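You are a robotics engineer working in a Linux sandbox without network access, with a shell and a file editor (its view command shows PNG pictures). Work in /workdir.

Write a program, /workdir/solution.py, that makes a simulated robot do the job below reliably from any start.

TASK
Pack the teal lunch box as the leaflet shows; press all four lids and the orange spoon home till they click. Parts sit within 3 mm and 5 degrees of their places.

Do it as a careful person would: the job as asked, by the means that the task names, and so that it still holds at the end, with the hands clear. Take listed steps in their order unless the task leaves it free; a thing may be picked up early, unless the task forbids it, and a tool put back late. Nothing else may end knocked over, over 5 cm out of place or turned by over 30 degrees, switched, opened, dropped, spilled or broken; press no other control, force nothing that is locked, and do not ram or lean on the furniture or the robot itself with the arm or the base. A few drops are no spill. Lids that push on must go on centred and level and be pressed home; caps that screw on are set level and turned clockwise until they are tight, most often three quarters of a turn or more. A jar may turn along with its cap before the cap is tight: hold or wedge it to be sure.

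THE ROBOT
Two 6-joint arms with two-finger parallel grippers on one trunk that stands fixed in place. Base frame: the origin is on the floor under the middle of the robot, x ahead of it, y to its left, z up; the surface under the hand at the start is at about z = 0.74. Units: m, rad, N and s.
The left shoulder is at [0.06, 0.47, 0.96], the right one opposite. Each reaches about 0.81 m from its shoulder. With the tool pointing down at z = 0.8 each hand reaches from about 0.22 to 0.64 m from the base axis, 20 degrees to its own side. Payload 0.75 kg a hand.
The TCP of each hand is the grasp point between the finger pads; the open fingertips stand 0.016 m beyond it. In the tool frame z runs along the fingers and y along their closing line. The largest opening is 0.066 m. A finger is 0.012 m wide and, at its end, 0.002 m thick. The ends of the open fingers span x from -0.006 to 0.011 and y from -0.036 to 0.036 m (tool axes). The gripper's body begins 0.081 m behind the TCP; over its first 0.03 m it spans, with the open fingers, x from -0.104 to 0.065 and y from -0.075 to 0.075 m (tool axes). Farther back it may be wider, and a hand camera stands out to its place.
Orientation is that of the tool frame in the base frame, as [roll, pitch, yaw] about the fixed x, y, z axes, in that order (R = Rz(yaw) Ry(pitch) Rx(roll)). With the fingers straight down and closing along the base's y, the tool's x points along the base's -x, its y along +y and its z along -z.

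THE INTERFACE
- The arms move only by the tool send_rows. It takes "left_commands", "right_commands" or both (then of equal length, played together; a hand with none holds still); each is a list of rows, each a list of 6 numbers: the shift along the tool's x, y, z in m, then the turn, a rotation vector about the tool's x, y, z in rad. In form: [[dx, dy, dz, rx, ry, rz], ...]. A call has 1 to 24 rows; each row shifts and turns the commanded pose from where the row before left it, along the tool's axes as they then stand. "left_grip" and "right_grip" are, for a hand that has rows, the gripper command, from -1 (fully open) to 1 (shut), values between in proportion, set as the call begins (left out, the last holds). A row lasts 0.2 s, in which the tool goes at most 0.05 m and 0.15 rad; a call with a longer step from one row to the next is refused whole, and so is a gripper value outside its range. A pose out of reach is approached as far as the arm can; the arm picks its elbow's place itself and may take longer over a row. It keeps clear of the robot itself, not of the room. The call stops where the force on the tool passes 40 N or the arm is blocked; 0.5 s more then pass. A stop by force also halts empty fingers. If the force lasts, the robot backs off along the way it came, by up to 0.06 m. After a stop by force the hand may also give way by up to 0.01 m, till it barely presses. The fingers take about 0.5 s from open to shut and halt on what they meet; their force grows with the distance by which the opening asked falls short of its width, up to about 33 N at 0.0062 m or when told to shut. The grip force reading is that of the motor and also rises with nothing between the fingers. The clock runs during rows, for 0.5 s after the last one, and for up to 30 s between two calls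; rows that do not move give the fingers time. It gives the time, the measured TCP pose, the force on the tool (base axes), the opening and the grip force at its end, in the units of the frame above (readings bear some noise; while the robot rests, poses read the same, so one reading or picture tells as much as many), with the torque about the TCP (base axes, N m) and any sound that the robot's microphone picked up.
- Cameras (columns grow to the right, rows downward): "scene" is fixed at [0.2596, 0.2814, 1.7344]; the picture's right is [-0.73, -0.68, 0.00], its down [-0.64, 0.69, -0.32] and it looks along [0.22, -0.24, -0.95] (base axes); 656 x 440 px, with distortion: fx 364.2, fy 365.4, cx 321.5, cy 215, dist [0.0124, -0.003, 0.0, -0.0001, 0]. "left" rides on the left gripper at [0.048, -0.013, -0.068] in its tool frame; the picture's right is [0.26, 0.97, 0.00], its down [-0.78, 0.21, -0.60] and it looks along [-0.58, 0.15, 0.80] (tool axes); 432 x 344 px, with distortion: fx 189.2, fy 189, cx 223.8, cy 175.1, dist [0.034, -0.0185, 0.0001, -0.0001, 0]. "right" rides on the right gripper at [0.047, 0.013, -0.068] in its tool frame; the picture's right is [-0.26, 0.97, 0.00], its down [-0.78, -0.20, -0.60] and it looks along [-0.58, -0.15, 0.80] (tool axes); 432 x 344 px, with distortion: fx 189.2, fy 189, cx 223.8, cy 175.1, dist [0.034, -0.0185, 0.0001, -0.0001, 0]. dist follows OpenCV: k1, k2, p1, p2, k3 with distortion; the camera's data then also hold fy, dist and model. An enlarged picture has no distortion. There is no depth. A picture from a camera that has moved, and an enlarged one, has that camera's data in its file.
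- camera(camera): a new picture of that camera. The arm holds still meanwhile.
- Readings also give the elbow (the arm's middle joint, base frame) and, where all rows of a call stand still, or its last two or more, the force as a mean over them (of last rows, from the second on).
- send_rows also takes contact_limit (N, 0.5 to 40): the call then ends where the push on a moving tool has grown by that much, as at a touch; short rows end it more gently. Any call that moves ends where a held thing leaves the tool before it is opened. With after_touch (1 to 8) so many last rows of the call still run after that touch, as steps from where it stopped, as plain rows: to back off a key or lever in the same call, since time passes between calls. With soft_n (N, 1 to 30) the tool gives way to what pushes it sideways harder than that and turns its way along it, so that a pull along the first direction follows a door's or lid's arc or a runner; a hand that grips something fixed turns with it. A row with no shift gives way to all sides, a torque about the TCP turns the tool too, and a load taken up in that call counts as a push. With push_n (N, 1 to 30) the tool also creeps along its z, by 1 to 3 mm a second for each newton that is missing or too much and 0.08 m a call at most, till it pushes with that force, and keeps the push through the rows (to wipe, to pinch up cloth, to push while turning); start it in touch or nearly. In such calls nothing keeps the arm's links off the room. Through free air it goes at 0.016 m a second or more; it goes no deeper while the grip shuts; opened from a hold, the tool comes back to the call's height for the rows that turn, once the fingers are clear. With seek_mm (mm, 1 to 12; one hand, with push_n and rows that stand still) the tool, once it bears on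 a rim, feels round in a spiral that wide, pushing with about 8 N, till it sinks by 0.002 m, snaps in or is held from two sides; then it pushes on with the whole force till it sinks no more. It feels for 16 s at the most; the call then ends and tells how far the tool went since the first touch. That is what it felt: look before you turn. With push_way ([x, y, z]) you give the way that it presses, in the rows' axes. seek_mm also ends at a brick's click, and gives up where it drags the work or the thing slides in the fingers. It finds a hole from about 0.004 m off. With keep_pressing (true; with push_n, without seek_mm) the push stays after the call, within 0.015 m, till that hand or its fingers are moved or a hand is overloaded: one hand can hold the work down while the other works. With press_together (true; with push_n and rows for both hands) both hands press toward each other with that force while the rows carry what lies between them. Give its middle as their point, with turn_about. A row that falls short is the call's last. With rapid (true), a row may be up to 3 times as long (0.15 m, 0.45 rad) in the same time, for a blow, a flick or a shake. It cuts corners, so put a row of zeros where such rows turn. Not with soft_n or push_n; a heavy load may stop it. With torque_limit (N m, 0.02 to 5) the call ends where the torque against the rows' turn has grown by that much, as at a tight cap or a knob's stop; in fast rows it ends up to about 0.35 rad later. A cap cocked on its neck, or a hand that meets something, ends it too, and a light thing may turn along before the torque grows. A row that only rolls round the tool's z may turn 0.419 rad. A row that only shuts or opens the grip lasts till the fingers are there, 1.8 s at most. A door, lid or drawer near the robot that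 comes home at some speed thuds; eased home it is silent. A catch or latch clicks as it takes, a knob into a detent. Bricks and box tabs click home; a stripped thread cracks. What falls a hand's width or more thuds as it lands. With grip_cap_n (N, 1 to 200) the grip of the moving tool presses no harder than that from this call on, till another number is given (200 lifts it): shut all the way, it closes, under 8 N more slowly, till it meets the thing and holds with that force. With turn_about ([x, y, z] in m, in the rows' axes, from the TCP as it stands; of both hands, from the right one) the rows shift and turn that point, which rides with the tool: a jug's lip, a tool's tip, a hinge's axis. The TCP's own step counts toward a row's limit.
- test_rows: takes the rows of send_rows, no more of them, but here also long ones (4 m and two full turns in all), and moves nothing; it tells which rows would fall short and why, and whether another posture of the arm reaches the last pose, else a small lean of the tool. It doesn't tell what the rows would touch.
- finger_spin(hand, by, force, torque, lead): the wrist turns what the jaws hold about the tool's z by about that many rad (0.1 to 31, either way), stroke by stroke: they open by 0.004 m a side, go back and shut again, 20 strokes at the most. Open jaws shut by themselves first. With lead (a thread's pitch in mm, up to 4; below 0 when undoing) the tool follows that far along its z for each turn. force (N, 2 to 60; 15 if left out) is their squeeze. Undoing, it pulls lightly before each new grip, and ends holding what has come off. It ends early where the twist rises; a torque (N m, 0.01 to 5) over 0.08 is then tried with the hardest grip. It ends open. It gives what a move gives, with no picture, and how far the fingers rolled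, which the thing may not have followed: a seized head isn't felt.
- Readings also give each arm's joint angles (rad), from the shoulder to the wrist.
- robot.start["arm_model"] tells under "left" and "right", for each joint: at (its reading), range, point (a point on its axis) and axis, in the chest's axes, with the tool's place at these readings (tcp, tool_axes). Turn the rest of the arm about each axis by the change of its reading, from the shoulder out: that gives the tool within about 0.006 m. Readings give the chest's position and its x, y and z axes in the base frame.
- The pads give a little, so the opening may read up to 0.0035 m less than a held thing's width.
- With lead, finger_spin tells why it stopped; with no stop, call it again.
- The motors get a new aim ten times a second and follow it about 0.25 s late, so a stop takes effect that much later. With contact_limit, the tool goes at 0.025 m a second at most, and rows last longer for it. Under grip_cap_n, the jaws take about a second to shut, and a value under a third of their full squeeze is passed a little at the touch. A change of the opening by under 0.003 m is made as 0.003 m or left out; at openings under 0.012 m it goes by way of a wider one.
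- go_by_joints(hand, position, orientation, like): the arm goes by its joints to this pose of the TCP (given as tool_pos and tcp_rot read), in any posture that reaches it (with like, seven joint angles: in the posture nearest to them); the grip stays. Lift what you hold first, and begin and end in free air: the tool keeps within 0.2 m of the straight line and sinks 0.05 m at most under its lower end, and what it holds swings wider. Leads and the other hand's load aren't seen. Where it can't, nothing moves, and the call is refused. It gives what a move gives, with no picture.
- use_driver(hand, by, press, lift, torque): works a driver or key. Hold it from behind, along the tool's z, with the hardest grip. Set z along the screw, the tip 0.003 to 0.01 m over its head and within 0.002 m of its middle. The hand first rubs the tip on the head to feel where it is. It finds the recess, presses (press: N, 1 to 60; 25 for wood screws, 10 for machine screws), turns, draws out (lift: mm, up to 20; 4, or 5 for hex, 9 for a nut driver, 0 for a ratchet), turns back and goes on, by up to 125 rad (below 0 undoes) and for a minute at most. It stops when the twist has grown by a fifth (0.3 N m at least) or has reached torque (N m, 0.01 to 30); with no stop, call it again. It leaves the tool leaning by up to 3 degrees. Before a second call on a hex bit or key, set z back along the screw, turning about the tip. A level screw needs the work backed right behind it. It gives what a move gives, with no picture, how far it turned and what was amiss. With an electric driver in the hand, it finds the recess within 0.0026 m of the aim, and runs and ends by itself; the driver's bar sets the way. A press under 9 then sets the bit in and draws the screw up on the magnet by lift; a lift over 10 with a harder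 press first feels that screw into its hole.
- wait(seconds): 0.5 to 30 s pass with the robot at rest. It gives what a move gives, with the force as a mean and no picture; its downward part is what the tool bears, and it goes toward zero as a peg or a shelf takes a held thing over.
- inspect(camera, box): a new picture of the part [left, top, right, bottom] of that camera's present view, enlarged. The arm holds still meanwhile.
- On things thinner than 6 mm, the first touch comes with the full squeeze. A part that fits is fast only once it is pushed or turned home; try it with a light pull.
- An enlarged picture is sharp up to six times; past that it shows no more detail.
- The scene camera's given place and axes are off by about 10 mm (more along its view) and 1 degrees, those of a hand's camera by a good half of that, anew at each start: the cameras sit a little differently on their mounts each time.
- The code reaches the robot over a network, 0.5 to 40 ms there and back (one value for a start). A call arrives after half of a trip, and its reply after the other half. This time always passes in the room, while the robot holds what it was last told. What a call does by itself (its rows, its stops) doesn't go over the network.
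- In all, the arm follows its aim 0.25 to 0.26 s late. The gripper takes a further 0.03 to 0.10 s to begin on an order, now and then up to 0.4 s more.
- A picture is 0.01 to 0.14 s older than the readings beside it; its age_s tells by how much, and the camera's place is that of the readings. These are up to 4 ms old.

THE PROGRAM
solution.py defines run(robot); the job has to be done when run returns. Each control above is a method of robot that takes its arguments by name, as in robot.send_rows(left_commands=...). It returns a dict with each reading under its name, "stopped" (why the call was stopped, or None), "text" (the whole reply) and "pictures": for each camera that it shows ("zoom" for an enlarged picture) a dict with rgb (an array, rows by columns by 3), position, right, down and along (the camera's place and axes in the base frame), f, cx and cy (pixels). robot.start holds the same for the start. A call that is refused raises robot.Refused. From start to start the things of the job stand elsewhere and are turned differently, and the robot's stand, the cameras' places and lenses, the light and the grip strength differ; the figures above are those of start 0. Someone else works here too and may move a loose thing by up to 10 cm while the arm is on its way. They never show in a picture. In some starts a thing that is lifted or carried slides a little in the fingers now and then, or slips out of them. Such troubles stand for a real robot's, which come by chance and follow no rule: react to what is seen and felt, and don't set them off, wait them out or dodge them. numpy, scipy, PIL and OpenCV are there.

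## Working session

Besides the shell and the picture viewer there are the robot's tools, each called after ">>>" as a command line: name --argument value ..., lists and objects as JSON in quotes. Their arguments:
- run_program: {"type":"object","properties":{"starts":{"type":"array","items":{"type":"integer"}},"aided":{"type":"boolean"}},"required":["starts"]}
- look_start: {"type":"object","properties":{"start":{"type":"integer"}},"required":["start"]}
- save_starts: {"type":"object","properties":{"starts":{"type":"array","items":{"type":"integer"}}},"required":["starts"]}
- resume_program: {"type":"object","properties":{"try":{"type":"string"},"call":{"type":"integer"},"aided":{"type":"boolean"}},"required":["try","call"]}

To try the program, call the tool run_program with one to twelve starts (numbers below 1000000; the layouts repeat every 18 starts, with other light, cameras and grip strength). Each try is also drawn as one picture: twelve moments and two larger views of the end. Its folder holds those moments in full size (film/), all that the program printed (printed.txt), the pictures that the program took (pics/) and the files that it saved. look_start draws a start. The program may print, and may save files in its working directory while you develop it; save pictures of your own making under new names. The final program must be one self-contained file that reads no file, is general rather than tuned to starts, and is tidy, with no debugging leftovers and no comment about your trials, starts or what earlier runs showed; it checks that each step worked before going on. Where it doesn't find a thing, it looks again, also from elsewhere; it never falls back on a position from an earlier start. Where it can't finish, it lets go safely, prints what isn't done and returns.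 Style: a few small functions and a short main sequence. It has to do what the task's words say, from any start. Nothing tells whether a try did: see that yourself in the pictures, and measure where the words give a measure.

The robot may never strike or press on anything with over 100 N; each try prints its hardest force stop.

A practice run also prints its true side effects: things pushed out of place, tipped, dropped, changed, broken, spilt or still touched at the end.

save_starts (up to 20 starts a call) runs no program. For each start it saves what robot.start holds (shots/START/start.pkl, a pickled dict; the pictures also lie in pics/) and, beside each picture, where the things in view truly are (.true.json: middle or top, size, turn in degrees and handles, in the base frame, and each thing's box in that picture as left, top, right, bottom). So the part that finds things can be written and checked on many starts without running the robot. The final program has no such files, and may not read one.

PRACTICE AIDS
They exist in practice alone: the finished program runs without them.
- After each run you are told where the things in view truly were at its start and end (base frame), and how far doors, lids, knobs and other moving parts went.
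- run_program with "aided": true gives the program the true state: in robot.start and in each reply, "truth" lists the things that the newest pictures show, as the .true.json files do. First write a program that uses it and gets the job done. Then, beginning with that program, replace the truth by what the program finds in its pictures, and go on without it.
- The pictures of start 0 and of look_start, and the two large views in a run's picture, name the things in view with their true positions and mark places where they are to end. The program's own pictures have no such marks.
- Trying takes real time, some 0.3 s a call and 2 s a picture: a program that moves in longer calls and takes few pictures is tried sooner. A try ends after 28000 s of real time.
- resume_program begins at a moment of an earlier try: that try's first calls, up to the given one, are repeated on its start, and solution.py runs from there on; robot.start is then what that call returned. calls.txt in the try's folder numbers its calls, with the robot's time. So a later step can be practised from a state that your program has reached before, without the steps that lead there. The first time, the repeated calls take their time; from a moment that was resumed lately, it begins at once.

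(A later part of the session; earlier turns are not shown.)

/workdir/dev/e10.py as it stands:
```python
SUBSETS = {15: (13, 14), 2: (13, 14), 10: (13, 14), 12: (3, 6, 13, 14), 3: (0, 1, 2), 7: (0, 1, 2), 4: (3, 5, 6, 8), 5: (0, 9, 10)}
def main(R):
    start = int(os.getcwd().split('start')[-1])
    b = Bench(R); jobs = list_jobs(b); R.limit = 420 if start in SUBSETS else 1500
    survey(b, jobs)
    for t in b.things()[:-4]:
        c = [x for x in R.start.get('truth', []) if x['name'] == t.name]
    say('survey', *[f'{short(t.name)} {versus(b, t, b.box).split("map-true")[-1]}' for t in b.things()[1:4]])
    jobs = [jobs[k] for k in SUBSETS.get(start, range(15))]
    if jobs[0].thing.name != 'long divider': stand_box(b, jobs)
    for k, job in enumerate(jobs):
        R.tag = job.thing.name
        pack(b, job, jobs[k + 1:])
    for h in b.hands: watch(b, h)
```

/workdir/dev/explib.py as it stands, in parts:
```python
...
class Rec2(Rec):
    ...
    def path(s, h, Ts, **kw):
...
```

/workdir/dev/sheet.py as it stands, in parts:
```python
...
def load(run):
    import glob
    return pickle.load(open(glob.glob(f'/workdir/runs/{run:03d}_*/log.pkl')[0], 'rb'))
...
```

>>> run_program --starts '[15,2,10,12,3,7,4,5]' --aided true

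```text
start 15: the program crashed; ended at 0 s after 2 calls; force stops 0; side effects: none; picture: runs/014_start15/film.png
truly, at the start (base frame, m): teal lunch box middle [0.492, -0.014, 0.769], turned 169.0 degrees; long divider middle [0.511, -0.294, 0.767], turned -96.0 degrees; short divider middle [0.574, -0.241, 0.767], turned -96.0 degrees; short divider middle [0.561, -0.36, 0.767], turned -96.0 degrees; green guacamole pot middle [0.563, 0.171, 0.764], turned 2.0 degrees; red salsa pot middle [0.57, 0.328, 0.764], turned 169.0 degrees; yellow queso pot middle [0.56, 0.247, 0.764], turned 2.0 degrees; foil burrito middle [0.381, 0.265, 0.762], turned 145.0 degrees; foil burrito middle [0.279, 0.266, 0.762], turned 85.0 degrees; blue ice pack middle [0.307, 0.17, 0.766], turned 2.0 degrees; mandarin middle [0.394, 0.173, 0.762], turned 2.0 degrees; green pot lid middle [0.476, 0.244, 0.749], turned 2.0 degrees; red pot lid middle [0.479, 0.168, 0.749], turned 2.0 degrees; yellow pot lid middle [0.473, 0.32, 0.749], turned 2.0 degrees; lunch box lid middle [0.349, -0.277, 0.757], turned -96.0 degrees; orange spoon middle [0.467, -0.29, 0.749], turned -96.0 degrees
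truly, at the end (base frame, m): teal lunch box middle [0.492, -0.014, 0.769], turned 169.0 degrees; long divider middle [0.511, -0.294, 0.767], turned -96.0 degrees; short divider middle [0.574, -0.241, 0.767], turned -96.0 degrees; short divider middle [0.561, -0.36, 0.767], turned -96.0 degrees; green guacamole pot middle [0.563, 0.171, 0.764], turned 2.0 degrees; red salsa pot middle [0.57, 0.328, 0.764], turned 169.0 degrees; yellow queso pot middle [0.56, 0.247, 0.764], turned 2.0 degrees; foil burrito middle [0.381, 0.265, 0.762], turned 145.0 degrees; foil burrito middle [0.279, 0.266, 0.762], turned 85.0 degrees; blue ice pack middle [0.307, 0.17, 0.766], turned 2.0 degrees; mandarin middle [0.394, 0.173, 0.762], turned 2.0 degrees; green pot lid middle [0.476, 0.244, 0.749], turned 2.0 degrees; red pot lid middle [0.479, 0.168, 0.749], turned 2.0 degrees; yellow pot lid middle [0.473, 0.32, 0.749], turned 2.0 degrees; lunch box lid middle [0.349, -0.277, 0.757], turned -96.0 degrees; orange spoon middle [0.467, -0.29, 0.749], turned -96.0 degrees
        ~~~^^^^^^^^^^^^^^^^^^^^^^^^^^^^^^^^^^^^^^^^^^^^^^^^^^^^^^^^^^^^^^^^^^^^^^^^^^^^^^^^^^^^^^^^^^^^^^^^^^^^^^^^^^^^^
  File "solution.py", line 1509, in <genexpr>
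    if not any(seek(bench, hand, [tray, bench.box], np.array([0.47, -hand.sign * y, TABLE]), 0.3) for y in (0.15, 0.35, 0)):
               ~~~~^^^^^^^^^^^^^^^^^^^^^^^^^^^^^^^^^^^^^^^^^^^^^^^^^^^^^^^^^^^^^^^^^^^^^^^^^^^^^^
  File "solution.py", line 1614, in f2
    say(name, *[x.thing.name if isinstance(x, Job) else getattr(x, 'name', getattr(x, 'side', '')) for x in a[1:]]); t = time.process_time()
    ~~~^^^^^^^^^^^^^^^^^^^^^^^^^^^^^^^^^^^^^^^^^^^^^^^^^^^^^^^^^^^^^^^^^^^^^^^^^^^^^^^^^^^^^^^^^^^^^^^^^^^^^^^^^^^^
  File "solution.py", line 1525, in say
    def say(*a): print(f'[{len(TAP.log)} {TAP.time:.0f} {time.time() - T0:.0f}]', *a, file=LOG, flush=True)
                 ~~~~~^^^^^^^^^^^^^^^^^^^^^^^^^^^^^^^^^^^^^^^^^^^^^^^^^^^^^^^^^^^^^^^^^^^^^^^^^^^^^^^^^^^^^
TypeError: spy.<locals>.<lambda>() got an unexpected keyword argument 'file'

During handling of the above exception, another exception occurred:

Traceback (most recent call last):
  File "solution.py", line 1627, in run
    except Exception: say(traceback.format_exc())
                      ~~~^^^^^^^^^^^^^^^^^^^^^^^^
  File "solution.py", line 1525, in say
    def say(*a): print(f'[{len(TAP.log)} {TAP.time:.0f} {time.time() - T0:.0f}]', *a, file=LOG, flush=True)
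                 ~~~~~^^^^^^^^^^^^^^^^^^^^^^^^^^^^^^^^^^^^^^^^^^^^^^^^^^^^^^^^^^^^^^^^^^^^^^^^^^^^^^^^^^^^^
TypeError: spy.<locals>.<lambda>() got an unexpected keyword argument 'file'

During handling of the above exception, another exception occurred:

Traceback (most recent call last):
  File "solution.py", line 1628, in run
    finally: TAP.save(); pickle.dump(STATES, open('states.pkl', 'wb')); say('cpu', time.process_time())
                                                                        ~~~^^^^^^^^^^^^^^^^^^^^^^^^^^^^
  File "solution.py", line 1525, in say
    def say(*a): print(f'[{len(TAP.log)} {TAP.time:.0f} {time.time() - T0:.0f}]', *a, file=LOG, flush=True)
                 ~~~~~^^^^^^^^^^^^^^^^^^^^^^^^^^^^^^^^^^^^^^^^^^^^^^^^^^^^^^^^^^^^^^^^^^^^^^^^^^^^^^^^^^^^^
TypeError: spy.<locals>.<lambda>() got an unexpected keyword argument 'file'

start 2: the program crashed; ended at 0 s after 2 calls; force stops 0; side effects: none; picture: runs/014_start2/film.png
truly, at the start (base frame, m): teal lunch box middle [0.473, 0.042, 0.769], turned -84.0 degrees; long divider middle [0.509, -0.248, 0.767], turned -93.0 degrees; short divider middle [0.569, -0.191, 0.767], turned -93.0 degrees; short divider middle [0.563, -0.311, 0.767], turned -93.0 degrees; green guacamole pot middle [0.57, 0.234, 0.764], turned 0.0 degrees; red salsa pot middle [0.57, 0.386, 0.764], turned 0.0 degrees; yellow queso pot middle [0.57, 0.31, 0.764], turned 0.0 degrees; foil burrito middle [0.4, 0.355, 0.762], turned -90.0 degrees; foil burrito middle [0.325, 0.355, 0.762], turned -90.0 degrees; blue ice pack middle [0.315, 0.242, 0.766], turned 0.0 degrees; mandarin middle [0.402, 0.242, 0.762], turned 0.0 degrees; green pot lid middle [0.486, 0.31, 0.749], turned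 0.0 degrees; red pot lid middle [0.486, 0.234, 0.749], turned 0.0 degrees; yellow pot lid middle [0.486, 0.386, 0.749], turned 0.0 degrees; lunch box lid middle [0.346, -0.24, 0.757], turned -93.0 degrees; orange spoon middle [0.472, -0.203, 0.749], turned -98.0 degrees
truly, at the end (base frame, m): teal lunch box middle [0.473, 0.042, 0.769], turned -84.0 degrees; long divider middle [0.509, -0.248, 0.767], turned -93.0 degrees; short divider middle [0.569, -0.191, 0.767], turned -93.0 degrees; short divider middle [0.563, -0.311, 0.767], turned -93.0 degrees; green guacamole pot middle [0.57, 0.234, 0.764], turned 0.0 degrees; red salsa pot middle [0.57, 0.386, 0.764], turned 0.0 degrees; yellow queso pot middle [0.57, 0.31, 0.764], turned 0.0 degrees; foil burrito middle [0.4, 0.355, 0.762], turned -90.0 degrees; foil burrito middle [0.325, 0.355, 0.762], turned -90.0 degrees; blue ice pack middle [0.315, 0.242, 0.766], turned 0.0 degrees; mandarin middle [0.402, 0.242, 0.762], turned 0.0 degrees; green pot lid middle [0.486, 0.31, 0.749], turned 0.0 degrees; red pot lid middle [0.486, 0.234, 0.749], turned 0.0 degrees; yellow pot lid middle [0.486, 0.386, 0.749], turned 0.0 degrees; lunch box lid middle [0.346, -0.24, 0.757], turned -93.0 degrees; orange spoon middle [0.472, -0.203, 0.749], turned -98.0 degrees
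        ~~~^^^^^^^^^^^^^^^^^^^^^^^^^^^^^^^^^^^^^^^^^^^^^^^^^^^^^^^^^^^^^^^^^^^^^^^^^^^^^^^^^^^^^^^^^^^^^^^^^^^^^^^^^^^^^
  File "solution.py", line 1509, in <genexpr>
    if not any(seek(bench, hand, [tray, bench.box], np.array([0.47, -hand.sign * y, TABLE]), 0.3) for y in (0.15, 0.35, 0)):
               ~~~~^^^^^^^^^^^^^^^^^^^^^^^^^^^^^^^^^^^^^^^^^^^^^^^^^^^^^^^^^^^^^^^^^^^^^^^^^^^^^^
  File "solution.py", line 1614, in f2
    say(name, *[x.thing.name if isinstance(x, Job) else getattr(x, 'name', getattr(x, 'side', '')) for x in a[1:]]); t = time.process_time()
    ~~~^^^^^^^^^^^^^^^^^^^^^^^^^^^^^^^^^^^^^^^^^^^^^^^^^^^^^^^^^^^^^^^^^^^^^^^^^^^^^^^^^^^^^^^^^^^^^^^^^^^^^^^^^^^^
  File "solution.py", line 1525, in say
    def say(*a): print(f'[{len(TAP.log)} {TAP.time:.0f} {time.time() - T0:.0f}]', *a, file=LOG, flush=True)
                 ~~~~~^^^^^^^^^^^^^^^^^^^^^^^^^^^^^^^^^^^^^^^^^^^^^^^^^^^^^^^^^^^^^^^^^^^^^^^^^^^^^^^^^^^^^
TypeError: spy.<locals>.<lambda>() got an unexpected keyword argument 'file'

During handling of the above exception, another exception occurred:

Traceback (most recent call last):
  File "solution.py", line 1627, in run
    except Exception: say(traceback.format_exc())
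                      ~~~^^^^^^^^^^^^^^^^^^^^^^^^
  File "solution.py", line 1525, in say
    def say(*a): print(f'[{len(TAP.log)} {TAP.time:.0f} {time.time() - T0:.0f}]', *a, file=LOG, flush=True)
                 ~~~~~^^^^^^^^^^^^^^^^^^^^^^^^^^^^^^^^^^^^^^^^^^^^^^^^^^^^^^^^^^^^^^^^^^^^^^^^^^^^^^^^^^^^^
TypeError: spy.<locals>.<lambda>() got an unexpected keyword argument 'file'

During handling of the above exception, another exception occurred:

Traceback (most recent call last):
  File "solution.py", line 1628, in run
    finally: TAP.save(); pickle.dump(STATES, open('states.pkl', 'wb')); say('cpu', time.process_time())
                                                                        ~~~^^^^^^^^^^^^^^^^^^^^^^^^^^^^
  File "solution.py", line 1525, in say
    def say(*a): print(f'[{len(TAP.log)} {TAP.time:.0f} {time.time() - T0:.0f}]', *a, file=LOG, flush=True)
                 ~~~~~^^^^^^^^^^^^^^^^^^^^^^^^^^^^^^^^^^^^^^^^^^^^^^^^^^^^^^^^^^^^^^^^^^^^^^^^^^^^^^^^^^^^^
TypeError: spy.<locals>.<lambda>() got an unexpected keyword argument 'file'

start 10: the program crashed; ended at 0 s after 2 calls; force stops 0; side effects: none; picture: runs/014_start10/film.png
truly, at the start (base frame, m): teal lunch box middle [0.506, -0.013, 0.769], turned 177.0 degrees; long divider middle [0.507, -0.282, 0.767], turned -94.0 degrees; short divider middle [0.568, -0.226, 0.767], turned -94.0 degrees; short divider middle [0.56, -0.345, 0.767], turned -94.0 degrees; green guacamole pot middle [0.57, 0.175, 0.764], turned 4.0 degrees; red salsa pot middle [0.558, 0.327, 0.764], turned 4.0 degrees; yellow queso pot middle [0.564, 0.251, 0.764], turned 4.0 degrees; foil burrito middle [0.391, 0.283, 0.762], turned -86.0 degrees; foil burrito middle [0.316, 0.277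, 0.762], turned -86.0 degrees; blue ice pack middle [0.303, 0.173, 0.766], turned -43.0 degrees; mandarin middle [0.402, 0.17, 0.762], turned 4.0 degrees; green pot lid middle [0.48, 0.245, 0.749], turned 4.0 degrees; red pot lid middle [0.486, 0.169, 0.749], turned 4.0 degrees; yellow pot lid middle [0.474, 0.32, 0.749], turned 4.0 degrees; lunch box lid middle [0.345, -0.272, 0.757], turned -94.0 degrees; orange spoon middle [0.463, -0.28, 0.749], turned -94.0 degrees
truly, at the end (base frame, m): teal lunch box middle [0.506, -0.013, 0.769], turned 177.0 degrees; long divider middle [0.507, -0.282, 0.767], turned -94.0 degrees; short divider middle [0.568, -0.226, 0.767], turned -94.0 degrees; short divider middle [0.56, -0.345, 0.767], turned -94.0 degrees; green guacamole pot middle [0.57, 0.175, 0.764], turned 4.0 degrees; red salsa pot middle [0.558, 0.327, 0.764], turned 4.0 degrees; yellow queso pot middle [0.564, 0.251, 0.764], turned 4.0 degrees; foil burrito middle [0.391, 0.283, 0.762], turned -86.0 degrees; foil burrito middle [0.316, 0.277, 0.762], turned -86.0 degrees; blue ice pack middle [0.303, 0.173, 0.766], turned -43.0 degrees; mandarin middle [0.402, 0.17, 0.762], turned 4.0 degrees; green pot lid middle [0.48, 0.245, 0.749], turned 4.0 degrees; red pot lid middle [0.486, 0.169, 0.749], turned 4.0 degrees; yellow pot lid middle [0.474, 0.32, 0.749], turned 4.0 degrees; lunch box lid middle [0.345, -0.272, 0.757], turned -94.0 degrees; orange spoon middle [0.463, -0.28, 0.749], turned -94.0 degrees
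        ~~~^^^^^^^^^^^^^^^^^^^^^^^^^^^^^^^^^^^^^^^^^^^^^^^^^^^^^^^^^^^^^^^^^^^^^^^^^^^^^^^^^^^^^^^^^^^^^^^^^^^^^^^^^^^^^
  File "solution.py", line 1509, in <genexpr>
    if not any(seek(bench, hand, [tray, bench.box], np.array([0.47, -hand.sign * y, TABLE]), 0.3) for y in (0.15, 0.35, 0)):
               ~~~~^^^^^^^^^^^^^^^^^^^^^^^^^^^^^^^^^^^^^^^^^^^^^^^^^^^^^^^^^^^^^^^^^^^^^^^^^^^^^^
  File "solution.py", line 1614, in f2
    say(name, *[x.thing.name if isinstance(x, Job) else getattr(x, 'name', getattr(x, 'side', '')) for x in a[1:]]); t = time.process_time()
    ~~~^^^^^^^^^^^^^^^^^^^^^^^^^^^^^^^^^^^^^^^^^^^^^^^^^^^^^^^^^^^^^^^^^^^^^^^^^^^^^^^^^^^^^^^^^^^^^^^^^^^^^^^^^^^^
  File "solution.py", line 1525, in say
    def say(*a): print(f'[{len(TAP.log)} {TAP.time:.0f} {time.time() - T0:.0f}]', *a, file=LOG, flush=True)
                 ~~~~~^^^^^^^^^^^^^^^^^^^^^^^^^^^^^^^^^^^^^^^^^^^^^^^^^^^^^^^^^^^^^^^^^^^^^^^^^^^^^^^^^^^^^
TypeError: spy.<locals>.<lambda>() got an unexpected keyword argument 'file'

During handling of the above exception, another exception occurred:

Traceback (most recent call last):
  File "solution.py", line 1627, in run
    except Exception: say(traceback.format_exc())
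                      ~~~^^^^^^^^^^^^^^^^^^^^^^^^
  File "solution.py", line 1525, in say
    def say(*a): print(f'[{len(TAP.log)} {TAP.time:.0f} {time.time() - T0:.0f}]', *a, file=LOG, flush=True)
                 ~~~~~^^^^^^^^^^^^^^^^^^^^^^^^^^^^^^^^^^^^^^^^^^^^^^^^^^^^^^^^^^^^^^^^^^^^^^^^^^^^^^^^^^^^^
TypeError: spy.<locals>.<lambda>() got an unexpected keyword argument 'file'

During handling of the above exception, another exception occurred:

Traceback (most recent call last):
  File "solution.py", line 1628, in run
    finally: TAP.save(); pickle.dump(STATES, open('states.pkl', 'wb')); say('cpu', time.process_time())
                                                                        ~~~^^^^^^^^^^^^^^^^^^^^^^^^^^^^
  File "solution.py", line 1525, in say
    def say(*a): print(f'[{len(TAP.log)} {TAP.time:.0f} {time.time() - T0:.0f}]', *a, file=LOG, flush=True)
                 ~~~~~^^^^^^^^^^^^^^^^^^^^^^^^^^^^^^^^^^^^^^^^^^^^^^^^^^^^^^^^^^^^^^^^^^^^^^^^^^^^^^^^^^^^^
TypeError: spy.<locals>.<lambda>() got an unexpected keyword argument 'file'

start 12: the program crashed; ended at 0 s after 2 calls; force stops 0; side effects: none; picture: runs/014_start12/film.png
truly, at the start (base frame, m): teal lunch box middle [0.475, 0.045, 0.769], turned -90.0 degrees; long divider middle [0.502, -0.233, 0.767], turned -87.0 degrees; short divider middle [0.555, -0.17, 0.767], turned -87.0 degrees; short divider middle [0.562, -0.289, 0.767], turned -87.0 degrees; green guacamole pot middle [0.576, 0.226, 0.764], turned 0.0 degrees; red salsa pot middle [0.577, 0.378, 0.764], turned 0.0 degrees; yellow queso pot middle [0.576, 0.302, 0.764], turned 0.0 degrees; foil burrito middle [0.424, 0.341, 0.762], turned -83.0 degrees; foil burrito middle [0.312, 0.321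, 0.762], turned 120.0 degrees; blue ice pack middle [0.321, 0.236, 0.766], turned 0.0 degrees; mandarin middle [0.408, 0.235, 0.762], turned 0.0 degrees; green pot lid middle [0.492, 0.303, 0.749], turned 0.0 degrees; red pot lid middle [0.492, 0.227, 0.749], turned 0.0 degrees; yellow pot lid middle [0.493, 0.379, 0.749], turned 0.0 degrees; lunch box lid middle [0.339, -0.243, 0.757], turned -87.0 degrees; orange spoon middle [0.458, -0.236, 0.749], turned -87.0 degrees
truly, at the end (base frame, m): teal lunch box middle [0.475, 0.045, 0.769], turned -90.0 degrees; long divider middle [0.502, -0.233, 0.767], turned -87.0 degrees; short divider middle [0.555, -0.17, 0.767], turned -87.0 degrees; short divider middle [0.562, -0.289, 0.767], turned -87.0 degrees; green guacamole pot middle [0.576, 0.226, 0.764], turned 0.0 degrees; red salsa pot middle [0.577, 0.378, 0.764], turned 0.0 degrees; yellow queso pot middle [0.576, 0.302, 0.764], turned 0.0 degrees; foil burrito middle [0.424, 0.341, 0.762], turned -83.0 degrees; foil burrito middle [0.312, 0.321, 0.762], turned 120.0 degrees; blue ice pack middle [0.321, 0.236, 0.766], turned 0.0 degrees; mandarin middle [0.408, 0.235, 0.762], turned 0.0 degrees; green pot lid middle [0.492, 0.303, 0.749], turned 0.0 degrees; red pot lid middle [0.492, 0.227, 0.749], turned 0.0 degrees; yellow pot lid middle [0.493, 0.379, 0.749], turned 0.0 degrees; lunch box lid middle [0.339, -0.243, 0.757], turned -87.0 degrees; orange spoon middle [0.458, -0.236, 0.749], turned -87.0 degrees
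        ~~~^^^^^^^^^^^^^^^^^^^^^^^^^^^^^^^^^^^^^^^^^^^^^^^^^^^^^^^^^^^^^^^^^^^^^^^^^^^^^^^^^^^^^^^^^^^^^^^^^^^^^^^^^^^^^
  File "solution.py", line 1509, in <genexpr>
    if not any(seek(bench, hand, [tray, bench.box], np.array([0.47, -hand.sign * y, TABLE]), 0.3) for y in (0.15, 0.35, 0)):
               ~~~~^^^^^^^^^^^^^^^^^^^^^^^^^^^^^^^^^^^^^^^^^^^^^^^^^^^^^^^^^^^^^^^^^^^^^^^^^^^^^^
  File "solution.py", line 1614, in f2
    say(name, *[x.thing.name if isinstance(x, Job) else getattr(x, 'name', getattr(x, 'side', '')) for x in a[1:]]); t = time.process_time()
    ~~~^^^^^^^^^^^^^^^^^^^^^^^^^^^^^^^^^^^^^^^^^^^^^^^^^^^^^^^^^^^^^^^^^^^^^^^^^^^^^^^^^^^^^^^^^^^^^^^^^^^^^^^^^^^^
  File "solution.py", line 1525, in say
    def say(*a): print(f'[{len(TAP.log)} {TAP.time:.0f} {time.time() - T0:.0f}]', *a, file=LOG, flush=True)
                 ~~~~~^^^^^^^^^^^^^^^^^^^^^^^^^^^^^^^^^^^^^^^^^^^^^^^^^^^^^^^^^^^^^^^^^^^^^^^^^^^^^^^^^^^^^
TypeError: spy.<locals>.<lambda>() got an unexpected keyword argument 'file'

During handling of the above exception, another exception occurred:

Traceback (most recent call last):
  File "solution.py", line 1627, in run
    except Exception: say(traceback.format_exc())
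                      ~~~^^^^^^^^^^^^^^^^^^^^^^^^
  File "solution.py", line 1525, in say
    def say(*a): print(f'[{len(TAP.log)} {TAP.time:.0f} {time.time() - T0:.0f}]', *a, file=LOG, flush=True)
                 ~~~~~^^^^^^^^^^^^^^^^^^^^^^^^^^^^^^^^^^^^^^^^^^^^^^^^^^^^^^^^^^^^^^^^^^^^^^^^^^^^^^^^^^^^^
TypeError: spy.<locals>.<lambda>() got an unexpected keyword argument 'file'

During handling of the above exception, another exception occurred:

Traceback (most recent call last):
  File "solution.py", line 1628, in run
    finally: TAP.save(); pickle.dump(STATES, open('states.pkl', 'wb')); say('cpu', time.process_time())
                                                                        ~~~^^^^^^^^^^^^^^^^^^^^^^^^^^^^
  File "solution.py", line 1525, in say
    def say(*a): print(f'[{len(TAP.log)} {TAP.time:.0f} {time.time() - T0:.0f}]', *a, file=LOG, flush=True)
                 ~~~~~^^^^^^^^^^^^^^^^^^^^^^^^^^^^^^^^^^^^^^^^^^^^^^^^^^^^^^^^^^^^^^^^^^^^^^^^^^^^^^^^^^^^^
TypeError: spy.<locals>.<lambda>() got an unexpected keyword argument 'file'

start 3: the program crashed; ended at 0 s after 2 calls; force stops 0; side effects: none; picture: runs/014_start3/film.png
truly, at the start (base frame, m): teal lunch box middle [0.532, 0.136, 0.769], turned -93.0 degrees; long divider middle [0.571, -0.142, 0.767], turned -87.0 degrees; short divider middle [0.625, -0.079, 0.767], turned -87.0 degrees; short divider middle [0.63, -0.199, 0.767], turned -87.0 degrees; green guacamole pot middle [0.624, 0.324, 0.764], turned -1.0 degrees; red salsa pot middle [0.626, 0.476, 0.764], turned -1.0 degrees; yellow queso pot middle [0.625, 0.4, 0.764], turned -1.0 degrees; foil burrito middle [0.455, 0.447, 0.762], turned -91.0 degrees; foil burrito middle [0.38, 0.448,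 0.762], turned -91.0 degrees; blue ice pack middle [0.36, 0.32, 0.766], turned -150.0 degrees; mandarin middle [0.456, 0.334, 0.762], turned -1.0 degrees; green pot lid middle [0.541, 0.401, 0.749], turned -1.0 degrees; red pot lid middle [0.54, 0.325, 0.749], turned -1.0 degrees; yellow pot lid middle [0.542, 0.477, 0.749], turned -1.0 degrees; lunch box lid middle [0.408, -0.15, 0.757], turned -87.0 degrees; orange spoon middle [0.527, -0.144, 0.749], turned -87.0 degrees
truly, at the end (base frame, m): teal lunch box middle [0.532, 0.136, 0.769], turned -93.0 degrees; long divider middle [0.571, -0.142, 0.767], turned -87.0 degrees; short divider middle [0.625, -0.079, 0.767], turned -87.0 degrees; short divider middle [0.63, -0.199, 0.767], turned -87.0 degrees; green guacamole pot middle [0.624, 0.324, 0.764], turned -1.0 degrees; red salsa pot middle [0.626, 0.476, 0.764], turned -1.0 degrees; yellow queso pot middle [0.625, 0.4, 0.764], turned -1.0 degrees; foil burrito middle [0.455, 0.447, 0.762], turned -91.0 degrees; foil burrito middle [0.38, 0.448, 0.762], turned -91.0 degrees; blue ice pack middle [0.36, 0.32, 0.766], turned -150.0 degrees; mandarin middle [0.456, 0.334, 0.762], turned -1.0 degrees; green pot lid middle [0.541, 0.401, 0.749], turned -1.0 degrees; red pot lid middle [0.54, 0.325, 0.749], turned -1.0 degrees; yellow pot lid middle [0.542, 0.477, 0.749], turned -1.0 degrees; lunch box lid middle [0.408, -0.15, 0.757], turned -87.0 degrees; orange spoon middle [0.527, -0.144, 0.749], turned -87.0 degrees
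        ~~~^^^^^^^^^^^^^^^^^^^^^^^^^^^^^^^^^^^^^^^^^^^^^^^^^^^^^^^^^^^^^^^^^^^^^^^^^^^^^^^^^^^^^^^^^^^^^^^^^^^^^^^^^^^^^
  File "solution.py", line 1509, in <genexpr>
    if not any(seek(bench, hand, [tray, bench.box], np.array([0.47, -hand.sign * y, TABLE]), 0.3) for y in (0.15, 0.35, 0)):
               ~~~~^^^^^^^^^^^^^^^^^^^^^^^^^^^^^^^^^^^^^^^^^^^^^^^^^^^^^^^^^^^^^^^^^^^^^^^^^^^^^^
  File "solution.py", line 1614, in f2
    say(name, *[x.thing.name if isinstance(x, Job) else getattr(x, 'name', getattr(x, 'side', '')) for x in a[1:]]); t = time.process_time()
    ~~~^^^^^^^^^^^^^^^^^^^^^^^^^^^^^^^^^^^^^^^^^^^^^^^^^^^^^^^^^^^^^^^^^^^^^^^^^^^^^^^^^^^^^^^^^^^^^^^^^^^^^^^^^^^^
  File "solution.py", line 1525, in say
    def say(*a): print(f'[{len(TAP.log)} {TAP.time:.0f} {time.time() - T0:.0f}]', *a, file=LOG, flush=True)
                 ~~~~~^^^^^^^^^^^^^^^^^^^^^^^^^^^^^^^^^^^^^^^^^^^^^^^^^^^^^^^^^^^^^^^^^^^^^^^^^^^^^^^^^^^^^
TypeError: spy.<locals>.<lambda>() got an unexpected keyword argument 'file'

During handling of the above exception, another exception occurred:

Traceback (most recent call last):
  File "solution.py", line 1627, in run
    except Exception: say(traceback.format_exc())
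                      ~~~^^^^^^^^^^^^^^^^^^^^^^^^
  File "solution.py", line 1525, in say
    def say(*a): print(f'[{len(TAP.log)} {TAP.time:.0f} {time.time() - T0:.0f}]', *a, file=LOG, flush=True)
                 ~~~~~^^^^^^^^^^^^^^^^^^^^^^^^^^^^^^^^^^^^^^^^^^^^^^^^^^^^^^^^^^^^^^^^^^^^^^^^^^^^^^^^^^^^^
TypeError: spy.<locals>.<lambda>() got an unexpected keyword argument 'file'

During handling of the above exception, another exception occurred:

Traceback (most recent call last):
  File "solution.py", line 1628, in run
    finally: TAP.save(); pickle.dump(STATES, open('states.pkl', 'wb')); say('cpu', time.process_time())
                                                                        ~~~^^^^^^^^^^^^^^^^^^^^^^^^^^^^
  File "solution.py", line 1525, in say
    def say(*a): print(f'[{len(TAP.log)} {TAP.time:.0f} {time.time() - T0:.0f}]', *a, file=LOG, flush=True)
                 ~~~~~^^^^^^^^^^^^^^^^^^^^^^^^^^^^^^^^^^^^^^^^^^^^^^^^^^^^^^^^^^^^^^^^^^^^^^^^^^^^^^^^^^^^^
TypeError: spy.<locals>.<lambda>() got an unexpected keyword argument 'file'

start 7: the program crashed; ended at 0 s after 2 calls; force stops 0; side effects: none; picture: runs/014_start7/film.png
truly, at the start (base frame, m): teal lunch box middle [0.47, -0.015, 0.769], turned 19.0 degrees; long divider middle [0.524, -0.283, 0.767], turned -87.0 degrees; short divider middle [0.578, -0.221, 0.767], turned -87.0 degrees; short divider middle [0.583, -0.341, 0.767], turned -87.0 degrees; green guacamole pot middle [0.573, 0.176, 0.764], turned 5.0 degrees; red salsa pot middle [0.561, 0.328, 0.764], turned 5.0 degrees; yellow queso pot middle [0.567, 0.252, 0.764], turned 5.0 degrees; foil burrito middle [0.394, 0.283, 0.762], turned -85.0 degrees; foil burrito middle [0.319, 0.277,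 0.762], turned -85.0 degrees; blue ice pack middle [0.308, 0.171, 0.766], turned -32.0 degrees; mandarin middle [0.405, 0.171, 0.762], turned 5.0 degrees; green pot lid middle [0.484, 0.245, 0.749], turned 5.0 degrees; red pot lid middle [0.49, 0.17, 0.749], turned 5.0 degrees; yellow pot lid middle [0.478, 0.321, 0.749], turned 5.0 degrees; lunch box lid middle [0.361, -0.291, 0.757], turned -87.0 degrees; orange spoon middle [0.48, -0.285, 0.749], turned -87.0 degrees
truly, at the end (base frame, m): teal lunch box middle [0.47, -0.015, 0.769], turned 19.0 degrees; long divider middle [0.524, -0.283, 0.767], turned -87.0 degrees; short divider middle [0.578, -0.221, 0.767], turned -87.0 degrees; short divider middle [0.583, -0.341, 0.767], turned -87.0 degrees; green guacamole pot middle [0.573, 0.176, 0.764], turned 5.0 degrees; red salsa pot middle [0.561, 0.328, 0.764], turned 5.0 degrees; yellow queso pot middle [0.567, 0.252, 0.764], turned 5.0 degrees; foil burrito middle [0.394, 0.283, 0.762], turned -85.0 degrees; foil burrito middle [0.319, 0.277, 0.762], turned -85.0 degrees; blue ice pack middle [0.308, 0.171, 0.766], turned -32.0 degrees; mandarin middle [0.405, 0.171, 0.762], turned 5.0 degrees; green pot lid middle [0.484, 0.245, 0.749], turned 5.0 degrees; red pot lid middle [0.49, 0.17, 0.749], turned 5.0 degrees; yellow pot lid middle [0.478, 0.321, 0.749], turned 5.0 degrees; lunch box lid middle [0.361, -0.291, 0.757], turned -87.0 degrees; orange spoon middle [0.48, -0.285, 0.749], turned -87.0 degrees
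        ~~~^^^^^^^^^^^^^^^^^^^^^^^^^^^^^^^^^^^^^^^^^^^^^^^^^^^^^^^^^^^^^^^^^^^^^^^^^^^^^^^^^^^^^^^^^^^^^^^^^^^^^^^^^^^^^
  File "solution.py", line 1509, in <genexpr>
    if not any(seek(bench, hand, [tray, bench.box], np.array([0.47, -hand.sign * y, TABLE]), 0.3) for y in (0.15, 0.35, 0)):
               ~~~~^^^^^^^^^^^^^^^^^^^^^^^^^^^^^^^^^^^^^^^^^^^^^^^^^^^^^^^^^^^^^^^^^^^^^^^^^^^^^^
  File "solution.py", line 1614, in f2
    say(name, *[x.thing.name if isinstance(x, Job) else getattr(x, 'name', getattr(x, 'side', '')) for x in a[1:]]); t = time.process_time()
    ~~~^^^^^^^^^^^^^^^^^^^^^^^^^^^^^^^^^^^^^^^^^^^^^^^^^^^^^^^^^^^^^^^^^^^^^^^^^^^^^^^^^^^^^^^^^^^^^^^^^^^^^^^^^^^^
  File "solution.py", line 1525, in say
    def say(*a): print(f'[{len(TAP.log)} {TAP.time:.0f} {time.time() - T0:.0f}]', *a, file=LOG, flush=True)
                 ~~~~~^^^^^^^^^^^^^^^^^^^^^^^^^^^^^^^^^^^^^^^^^^^^^^^^^^^^^^^^^^^^^^^^^^^^^^^^^^^^^^^^^^^^^
TypeError: spy.<locals>.<lambda>() got an unexpected keyword argument 'file'

During handling of the above exception, another exception occurred:

Traceback (most recent call last):
  File "solution.py", line 1627, in run
    except Exception: say(traceback.format_exc())
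                      ~~~^^^^^^^^^^^^^^^^^^^^^^^^
  File "solution.py", line 1525, in say
    def say(*a): print(f'[{len(TAP.log)} {TAP.time:.0f} {time.time() - T0:.0f}]', *a, file=LOG, flush=True)
                 ~~~~~^^^^^^^^^^^^^^^^^^^^^^^^^^^^^^^^^^^^^^^^^^^^^^^^^^^^^^^^^^^^^^^^^^^^^^^^^^^^^^^^^^^^^
TypeError: spy.<locals>.<lambda>() got an unexpected keyword argument 'file'

During handling of the above exception, another exception occurred:

Traceback (most recent call last):
  File "solution.py", line 1628, in run
    finally: TAP.save(); pickle.dump(STATES, open('states.pkl', 'wb')); say('cpu', time.process_time())
                                                                        ~~~^^^^^^^^^^^^^^^^^^^^^^^^^^^^
  File "solution.py", line 1525, in say
    def say(*a): print(f'[{len(TAP.log)} {TAP.time:.0f} {time.time() - T0:.0f}]', *a, file=LOG, flush=True)
                 ~~~~~^^^^^^^^^^^^^^^^^^^^^^^^^^^^^^^^^^^^^^^^^^^^^^^^^^^^^^^^^^^^^^^^^^^^^^^^^^^^^^^^^^^^^
TypeError: spy.<locals>.<lambda>() got an unexpected keyword argument 'file'

start 4: the program crashed; ended at 0 s after 2 calls; force stops 0; side effects: none; picture: runs/014_start4/film.png
truly, at the start (base frame, m): teal lunch box middle [0.501, 0.148, 0.769], turned -34.0 degrees; long divider middle [0.498, -0.137, 0.767], turned -89.0 degrees; short divider middle [0.553, -0.076, 0.767], turned -89.0 degrees; short divider middle [0.556, -0.196, 0.767], turned -89.0 degrees; green guacamole pot middle [0.587, 0.34, 0.764], turned -4.0 degrees; red salsa pot middle [0.588, 0.488, 0.764], turned 21.0 degrees; yellow queso pot middle [0.57, 0.41, 0.764], turned 0.0 degrees; foil burrito middle [0.4, 0.455, 0.762], turned -90.0 degrees; foil burrito middle [0.325, 0.455, 0.762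], turned -90.0 degrees; blue ice pack middle [0.315, 0.342, 0.766], turned 0.0 degrees; mandarin middle [0.402, 0.342, 0.762], turned 0.0 degrees; green pot lid middle [0.486, 0.41, 0.749], turned 0.0 degrees; red pot lid middle [0.486, 0.334, 0.749], turned 0.0 degrees; yellow pot lid middle [0.486, 0.486, 0.749], turned 0.0 degrees; lunch box lid middle [0.335, -0.141, 0.757], turned -89.0 degrees; orange spoon middle [0.454, -0.139, 0.749], turned -89.0 degrees
truly, at the end (base frame, m): teal lunch box middle [0.501, 0.148, 0.769], turned -34.0 degrees; long divider middle [0.498, -0.137, 0.767], turned -89.0 degrees; short divider middle [0.553, -0.076, 0.767], turned -89.0 degrees; short divider middle [0.556, -0.196, 0.767], turned -89.0 degrees; green guacamole pot middle [0.587, 0.34, 0.764], turned -4.0 degrees; red salsa pot middle [0.588, 0.488, 0.764], turned 21.0 degrees; yellow queso pot middle [0.57, 0.41, 0.764], turned 0.0 degrees; foil burrito middle [0.4, 0.455, 0.762], turned -90.0 degrees; foil burrito middle [0.325, 0.455, 0.762], turned -90.0 degrees; blue ice pack middle [0.315, 0.342, 0.766], turned 0.0 degrees; mandarin middle [0.402, 0.342, 0.762], turned 0.0 degrees; green pot lid middle [0.486, 0.41, 0.749], turned 0.0 degrees; red pot lid middle [0.486, 0.334, 0.749], turned 0.0 degrees; yellow pot lid middle [0.486, 0.486, 0.749], turned 0.0 degrees; lunch box lid middle [0.335, -0.141, 0.757], turned -89.0 degrees; orange spoon middle [0.454, -0.139, 0.749], turned -89.0 degrees
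        ~~~^^^^^^^^^^^^^^^^^^^^^^^^^^^^^^^^^^^^^^^^^^^^^^^^^^^^^^^^^^^^^^^^^^^^^^^^^^^^^^^^^^^^^^^^^^^^^^^^^^^^^^^^^^^^^
  File "solution.py", line 1509, in <genexpr>
    if not any(seek(bench, hand, [tray, bench.box], np.array([0.47, -hand.sign * y, TABLE]), 0.3) for y in (0.15, 0.35, 0)):
               ~~~~^^^^^^^^^^^^^^^^^^^^^^^^^^^^^^^^^^^^^^^^^^^^^^^^^^^^^^^^^^^^^^^^^^^^^^^^^^^^^^
  File "solution.py", line 1614, in f2
    say(name, *[x.thing.name if isinstance(x, Job) else getattr(x, 'name', getattr(x, 'side', '')) for x in a[1:]]); t = time.process_time()
    ~~~^^^^^^^^^^^^^^^^^^^^^^^^^^^^^^^^^^^^^^^^^^^^^^^^^^^^^^^^^^^^^^^^^^^^^^^^^^^^^^^^^^^^^^^^^^^^^^^^^^^^^^^^^^^^
  File "solution.py", line 1525, in say
    def say(*a): print(f'[{len(TAP.log)} {TAP.time:.0f} {time.time() - T0:.0f}]', *a, file=LOG, flush=True)
                 ~~~~~^^^^^^^^^^^^^^^^^^^^^^^^^^^^^^^^^^^^^^^^^^^^^^^^^^^^^^^^^^^^^^^^^^^^^^^^^^^^^^^^^^^^^
TypeError: spy.<locals>.<lambda>() got an unexpected keyword argument 'file'

During handling of the above exception, another exception occurred:

Traceback (most recent call last):
  File "solution.py", line 1627, in run
    except Exception: say(traceback.format_exc())
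                      ~~~^^^^^^^^^^^^^^^^^^^^^^^^
  File "solution.py", line 1525, in say
    def say(*a): print(f'[{len(TAP.log)} {TAP.time:.0f} {time.time() - T0:.0f}]', *a, file=LOG, flush=True)
                 ~~~~~^^^^^^^^^^^^^^^^^^^^^^^^^^^^^^^^^^^^^^^^^^^^^^^^^^^^^^^^^^^^^^^^^^^^^^^^^^^^^^^^^^^^^
TypeError: spy.<locals>.<lambda>() got an unexpected keyword argument 'file'

During handling of the above exception, another exception occurred:

Traceback (most recent call last):
  File "solution.py", line 1628, in run
    finally: TAP.save(); pickle.dump(STATES, open('states.pkl', 'wb')); say('cpu', time.process_time())
                                                                        ~~~^^^^^^^^^^^^^^^^^^^^^^^^^^^^
  File "solution.py", line 1525, in say
    def say(*a): print(f'[{len(TAP.log)} {TAP.time:.0f} {time.time() - T0:.0f}]', *a, file=LOG, flush=True)
                 ~~~~~^^^^^^^^^^^^^^^^^^^^^^^^^^^^^^^^^^^^^^^^^^^^^^^^^^^^^^^^^^^^^^^^^^^^^^^^^^^^^^^^^^^^^
TypeError: spy.<locals>.<lambda>() got an unexpected keyword argument 'file'

start 5: the program crashed; ended at 0 s after 2 calls; force stops 0; side effects: none; picture: runs/014_start5/film.png
truly, at the start (base frame, m): teal lunch box middle [0.522, 0.01, 0.769], turned -91.0 degrees; long divider middle [0.56, -0.289, 0.767], turned -86.0 degrees; short divider middle [0.613, -0.225, 0.767], turned -86.0 degrees; short divider middle [0.62, -0.345, 0.767], turned -86.0 degrees; green guacamole pot middle [0.62, 0.184, 0.764], turned 0.0 degrees; red salsa pot middle [0.62, 0.336, 0.764], turned 0.0 degrees; yellow queso pot middle [0.62, 0.26, 0.764], turned 0.0 degrees; foil burrito middle [0.45, 0.305, 0.762], turned -90.0 degrees; foil burrito middle [0.388, 0.301, 0.762],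 turned -74.0 degrees; blue ice pack middle [0.384, 0.194, 0.766], turned 118.0 degrees; mandarin middle [0.452, 0.192, 0.762], turned 0.0 degrees; green pot lid middle [0.536, 0.26, 0.749], turned 0.0 degrees; red pot lid middle [0.536, 0.184, 0.749], turned 0.0 degrees; yellow pot lid middle [0.536, 0.336, 0.749], turned 0.0 degrees; lunch box lid middle [0.397, -0.299, 0.757], turned -86.0 degrees; orange spoon middle [0.516, -0.292, 0.749], turned -86.0 degrees
truly, at the end (base frame, m): teal lunch box middle [0.522, 0.01, 0.769], turned -91.0 degrees; long divider middle [0.56, -0.289, 0.767], turned -86.0 degrees; short divider middle [0.613, -0.225, 0.767], turned -86.0 degrees; short divider middle [0.62, -0.345, 0.767], turned -86.0 degrees; green guacamole pot middle [0.62, 0.184, 0.764], turned 0.0 degrees; red salsa pot middle [0.62, 0.336, 0.764], turned 0.0 degrees; yellow queso pot middle [0.62, 0.26, 0.764], turned 0.0 degrees; foil burrito middle [0.45, 0.305, 0.762], turned -90.0 degrees; foil burrito middle [0.388, 0.301, 0.762], turned -74.0 degrees; blue ice pack middle [0.384, 0.194, 0.766], turned 118.0 degrees; mandarin middle [0.452, 0.192, 0.762], turned 0.0 degrees; green pot lid middle [0.536, 0.26, 0.749], turned 0.0 degrees; red pot lid middle [0.536, 0.184, 0.749], turned 0.0 degrees; yellow pot lid middle [0.536, 0.336, 0.749], turned 0.0 degrees; lunch box lid middle [0.397, -0.299, 0.757], turned -86.0 degrees; orange spoon middle [0.516, -0.292, 0.749], turned -86.0 degrees
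        ~~~^^^^^^^^^^^^^^^^^^^^^^^^^^^^^^^^^^^^^^^^^^^^^^^^^^^^^^^^^^^^^^^^^^^^^^^^^^^^^^^^^^^^^^^^^^^^^^^^^^^^^^^^^^^^^
  File "solution.py", line 1509, in <genexpr>
    if not any(seek(bench, hand, [tray, bench.box], np.array([0.47, -hand.sign * y, TABLE]), 0.3) for y in (0.15, 0.35, 0)):
               ~~~~^^^^^^^^^^^^^^^^^^^^^^^^^^^^^^^^^^^^^^^^^^^^^^^^^^^^^^^^^^^^^^^^^^^^^^^^^^^^^^
  File "solution.py", line 1614, in f2
    say(name, *[x.thing.name if isinstance(x, Job) else getattr(x, 'name', getattr(x, 'side', '')) for x in a[1:]]); t = time.process_time()
    ~~~^^^^^^^^^^^^^^^^^^^^^^^^^^^^^^^^^^^^^^^^^^^^^^^^^^^^^^^^^^^^^^^^^^^^^^^^^^^^^^^^^^^^^^^^^^^^^^^^^^^^^^^^^^^^
  File "solution.py", line 1525, in say
    def say(*a): print(f'[{len(TAP.log)} {TAP.time:.0f} {time.time() - T0:.0f}]', *a, file=LOG, flush=True)
                 ~~~~~^^^^^^^^^^^^^^^^^^^^^^^^^^^^^^^^^^^^^^^^^^^^^^^^^^^^^^^^^^^^^^^^^^^^^^^^^^^^^^^^^^^^^
TypeError: spy.<locals>.<lambda>() got an unexpected keyword argument 'file'

During handling of the above exception, another exception occurred:

Traceback (most recent call last):
  File "solution.py", line 1627, in run
    except Exception: say(traceback.format_exc())
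                      ~~~^^^^^^^^^^^^^^^^^^^^^^^^
  File "solution.py", line 1525, in say
    def say(*a): print(f'[{len(TAP.log)} {TAP.time:.0f} {time.time() - T0:.0f}]', *a, file=LOG, flush=True)
                 ~~~~~^^^^^^^^^^^^^^^^^^^^^^^^^^^^^^^^^^^^^^^^^^^^^^^^^^^^^^^^^^^^^^^^^^^^^^^^^^^^^^^^^^^^^
TypeError: spy.<locals>.<lambda>() got an unexpected keyword argument 'file'

During handling of the above exception, another exception occurred:

Traceback (most recent call last):
  File "solution.py", line 1628, in run
    finally: TAP.save(); pickle.dump(STATES, open('states.pkl', 'wb')); say('cpu', time.process_time())
                                                                        ~~~^^^^^^^^^^^^^^^^^^^^^^^^^^^^
  File "solution.py", line 1525, in say
    def say(*a): print(f'[{len(TAP.log)} {TAP.time:.0f} {time.time() - T0:.0f}]', *a, file=LOG, flush=True)
                 ~~~~~^^^^^^^^^^^^^^^^^^^^^^^^^^^^^^^^^^^^^^^^^^^^^^^^^^^^^^^^^^^^^^^^^^^^^^^^^^^^^^^^^^^^^
TypeError: spy.<locals>.<lambda>() got an unexpected keyword argument 'file'
```

```bash
cd /workdir; rm -rf runs/014_*; sed -i "s/^def say(\*a): print(/import builtins\ndef say(*a): builtins.print(/" dev/rec.py
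cat > dev/smoke.py <<'EOF'
# replays recorded replies (by kind of call) to solution.py, to catch crashes early
import pickle, os, sys, runpy
run = sys.argv[1]; L = pickle.load(open(f'/workdir/runs/{run}/log.pkl', 'rb')); N = int(sys.argv[2]) if len(sys.argv) > 2 else 30
d = '/tmp/smoke_start' + run.split('start')[-1]; os.makedirs(d, exist_ok=True); os.chdir(d)
class Done(Exception): pass
class R:
    start = L[0][2]; Refused = ValueError; i = 0
    def __getattr__(s, name):
        def f(**kw):
            side = kw.get('camera') or ('left' if 'left_commands' in kw else 'right')
            for k in range(s.i + 1, min(N, len(L))):
                if L[k][0] == name and (L[k][1].get('camera') == side or side + '_commands' in L[k][1]): s.i = k; return L[k][2]
            raise Done
        return f
try: runpy.run_path('/workdir/solution.py')['run'](R())
except Done: print('done')
if os.path.exists('log.txt'): print(''.join(l[:160].rstrip() + '\n' for l in open('log.txt').readlines()[-5:]))
EOF
./mk dev/e10.py; python3 dev/smoke.py 013_start12 60; grep -v "  look\|File\|^   " /tmp/smoke_start12/log.txt | cut -c1-170 | head -20
```

```text
  File "/workdir/dev/smoke.py", line 13, in f
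    raise Done
Done

[40 110 10] cpu 11.538056186

[3 0 0] seek left   
[5 3 2]   seek -> True cpu 1.5
[5 3 2] seek left    
[7 12 3]   seek -> True cpu 1.1
[9 17 3] seek right   
[11 20 4]   seek -> True cpu 0.8
[11 20 4] seek right    
[13 23 6]   seek -> True cpu 2.5
[13 23 6] survey londiv  [-0.7   0.88  0.1 ] shodiv  [-0.58  8.09  0.1 ] shodiv  [-1.38  7.92  0.1 ]
[13 23 6] choose_stand 
[13 23 6]   choose_stand -> (array([468.09,  28.99]), -92, None) cpu 0.5
[13 23 6] fetch green guacamole pot
[13 23 6] choose_grip green guacamole pot
[13 23 6]   choose_grip -> [ 0.    0.   26.95] [-24.   0.  -0.] cpu 0.1
[16 34 7]   grip l 65.9 -> 65.9 0.0
[18 38 8] TROUBLE green guacamole pot: the green guacamole pot is not where it was
[19 40 8]   grip l 68.9 -> 65.9 0.0
[20 43 8] find_again green guacamole pot
[21 44 8]   grip l 65.9 -> 65.9 0.0
[21 44 8] seek left   
```

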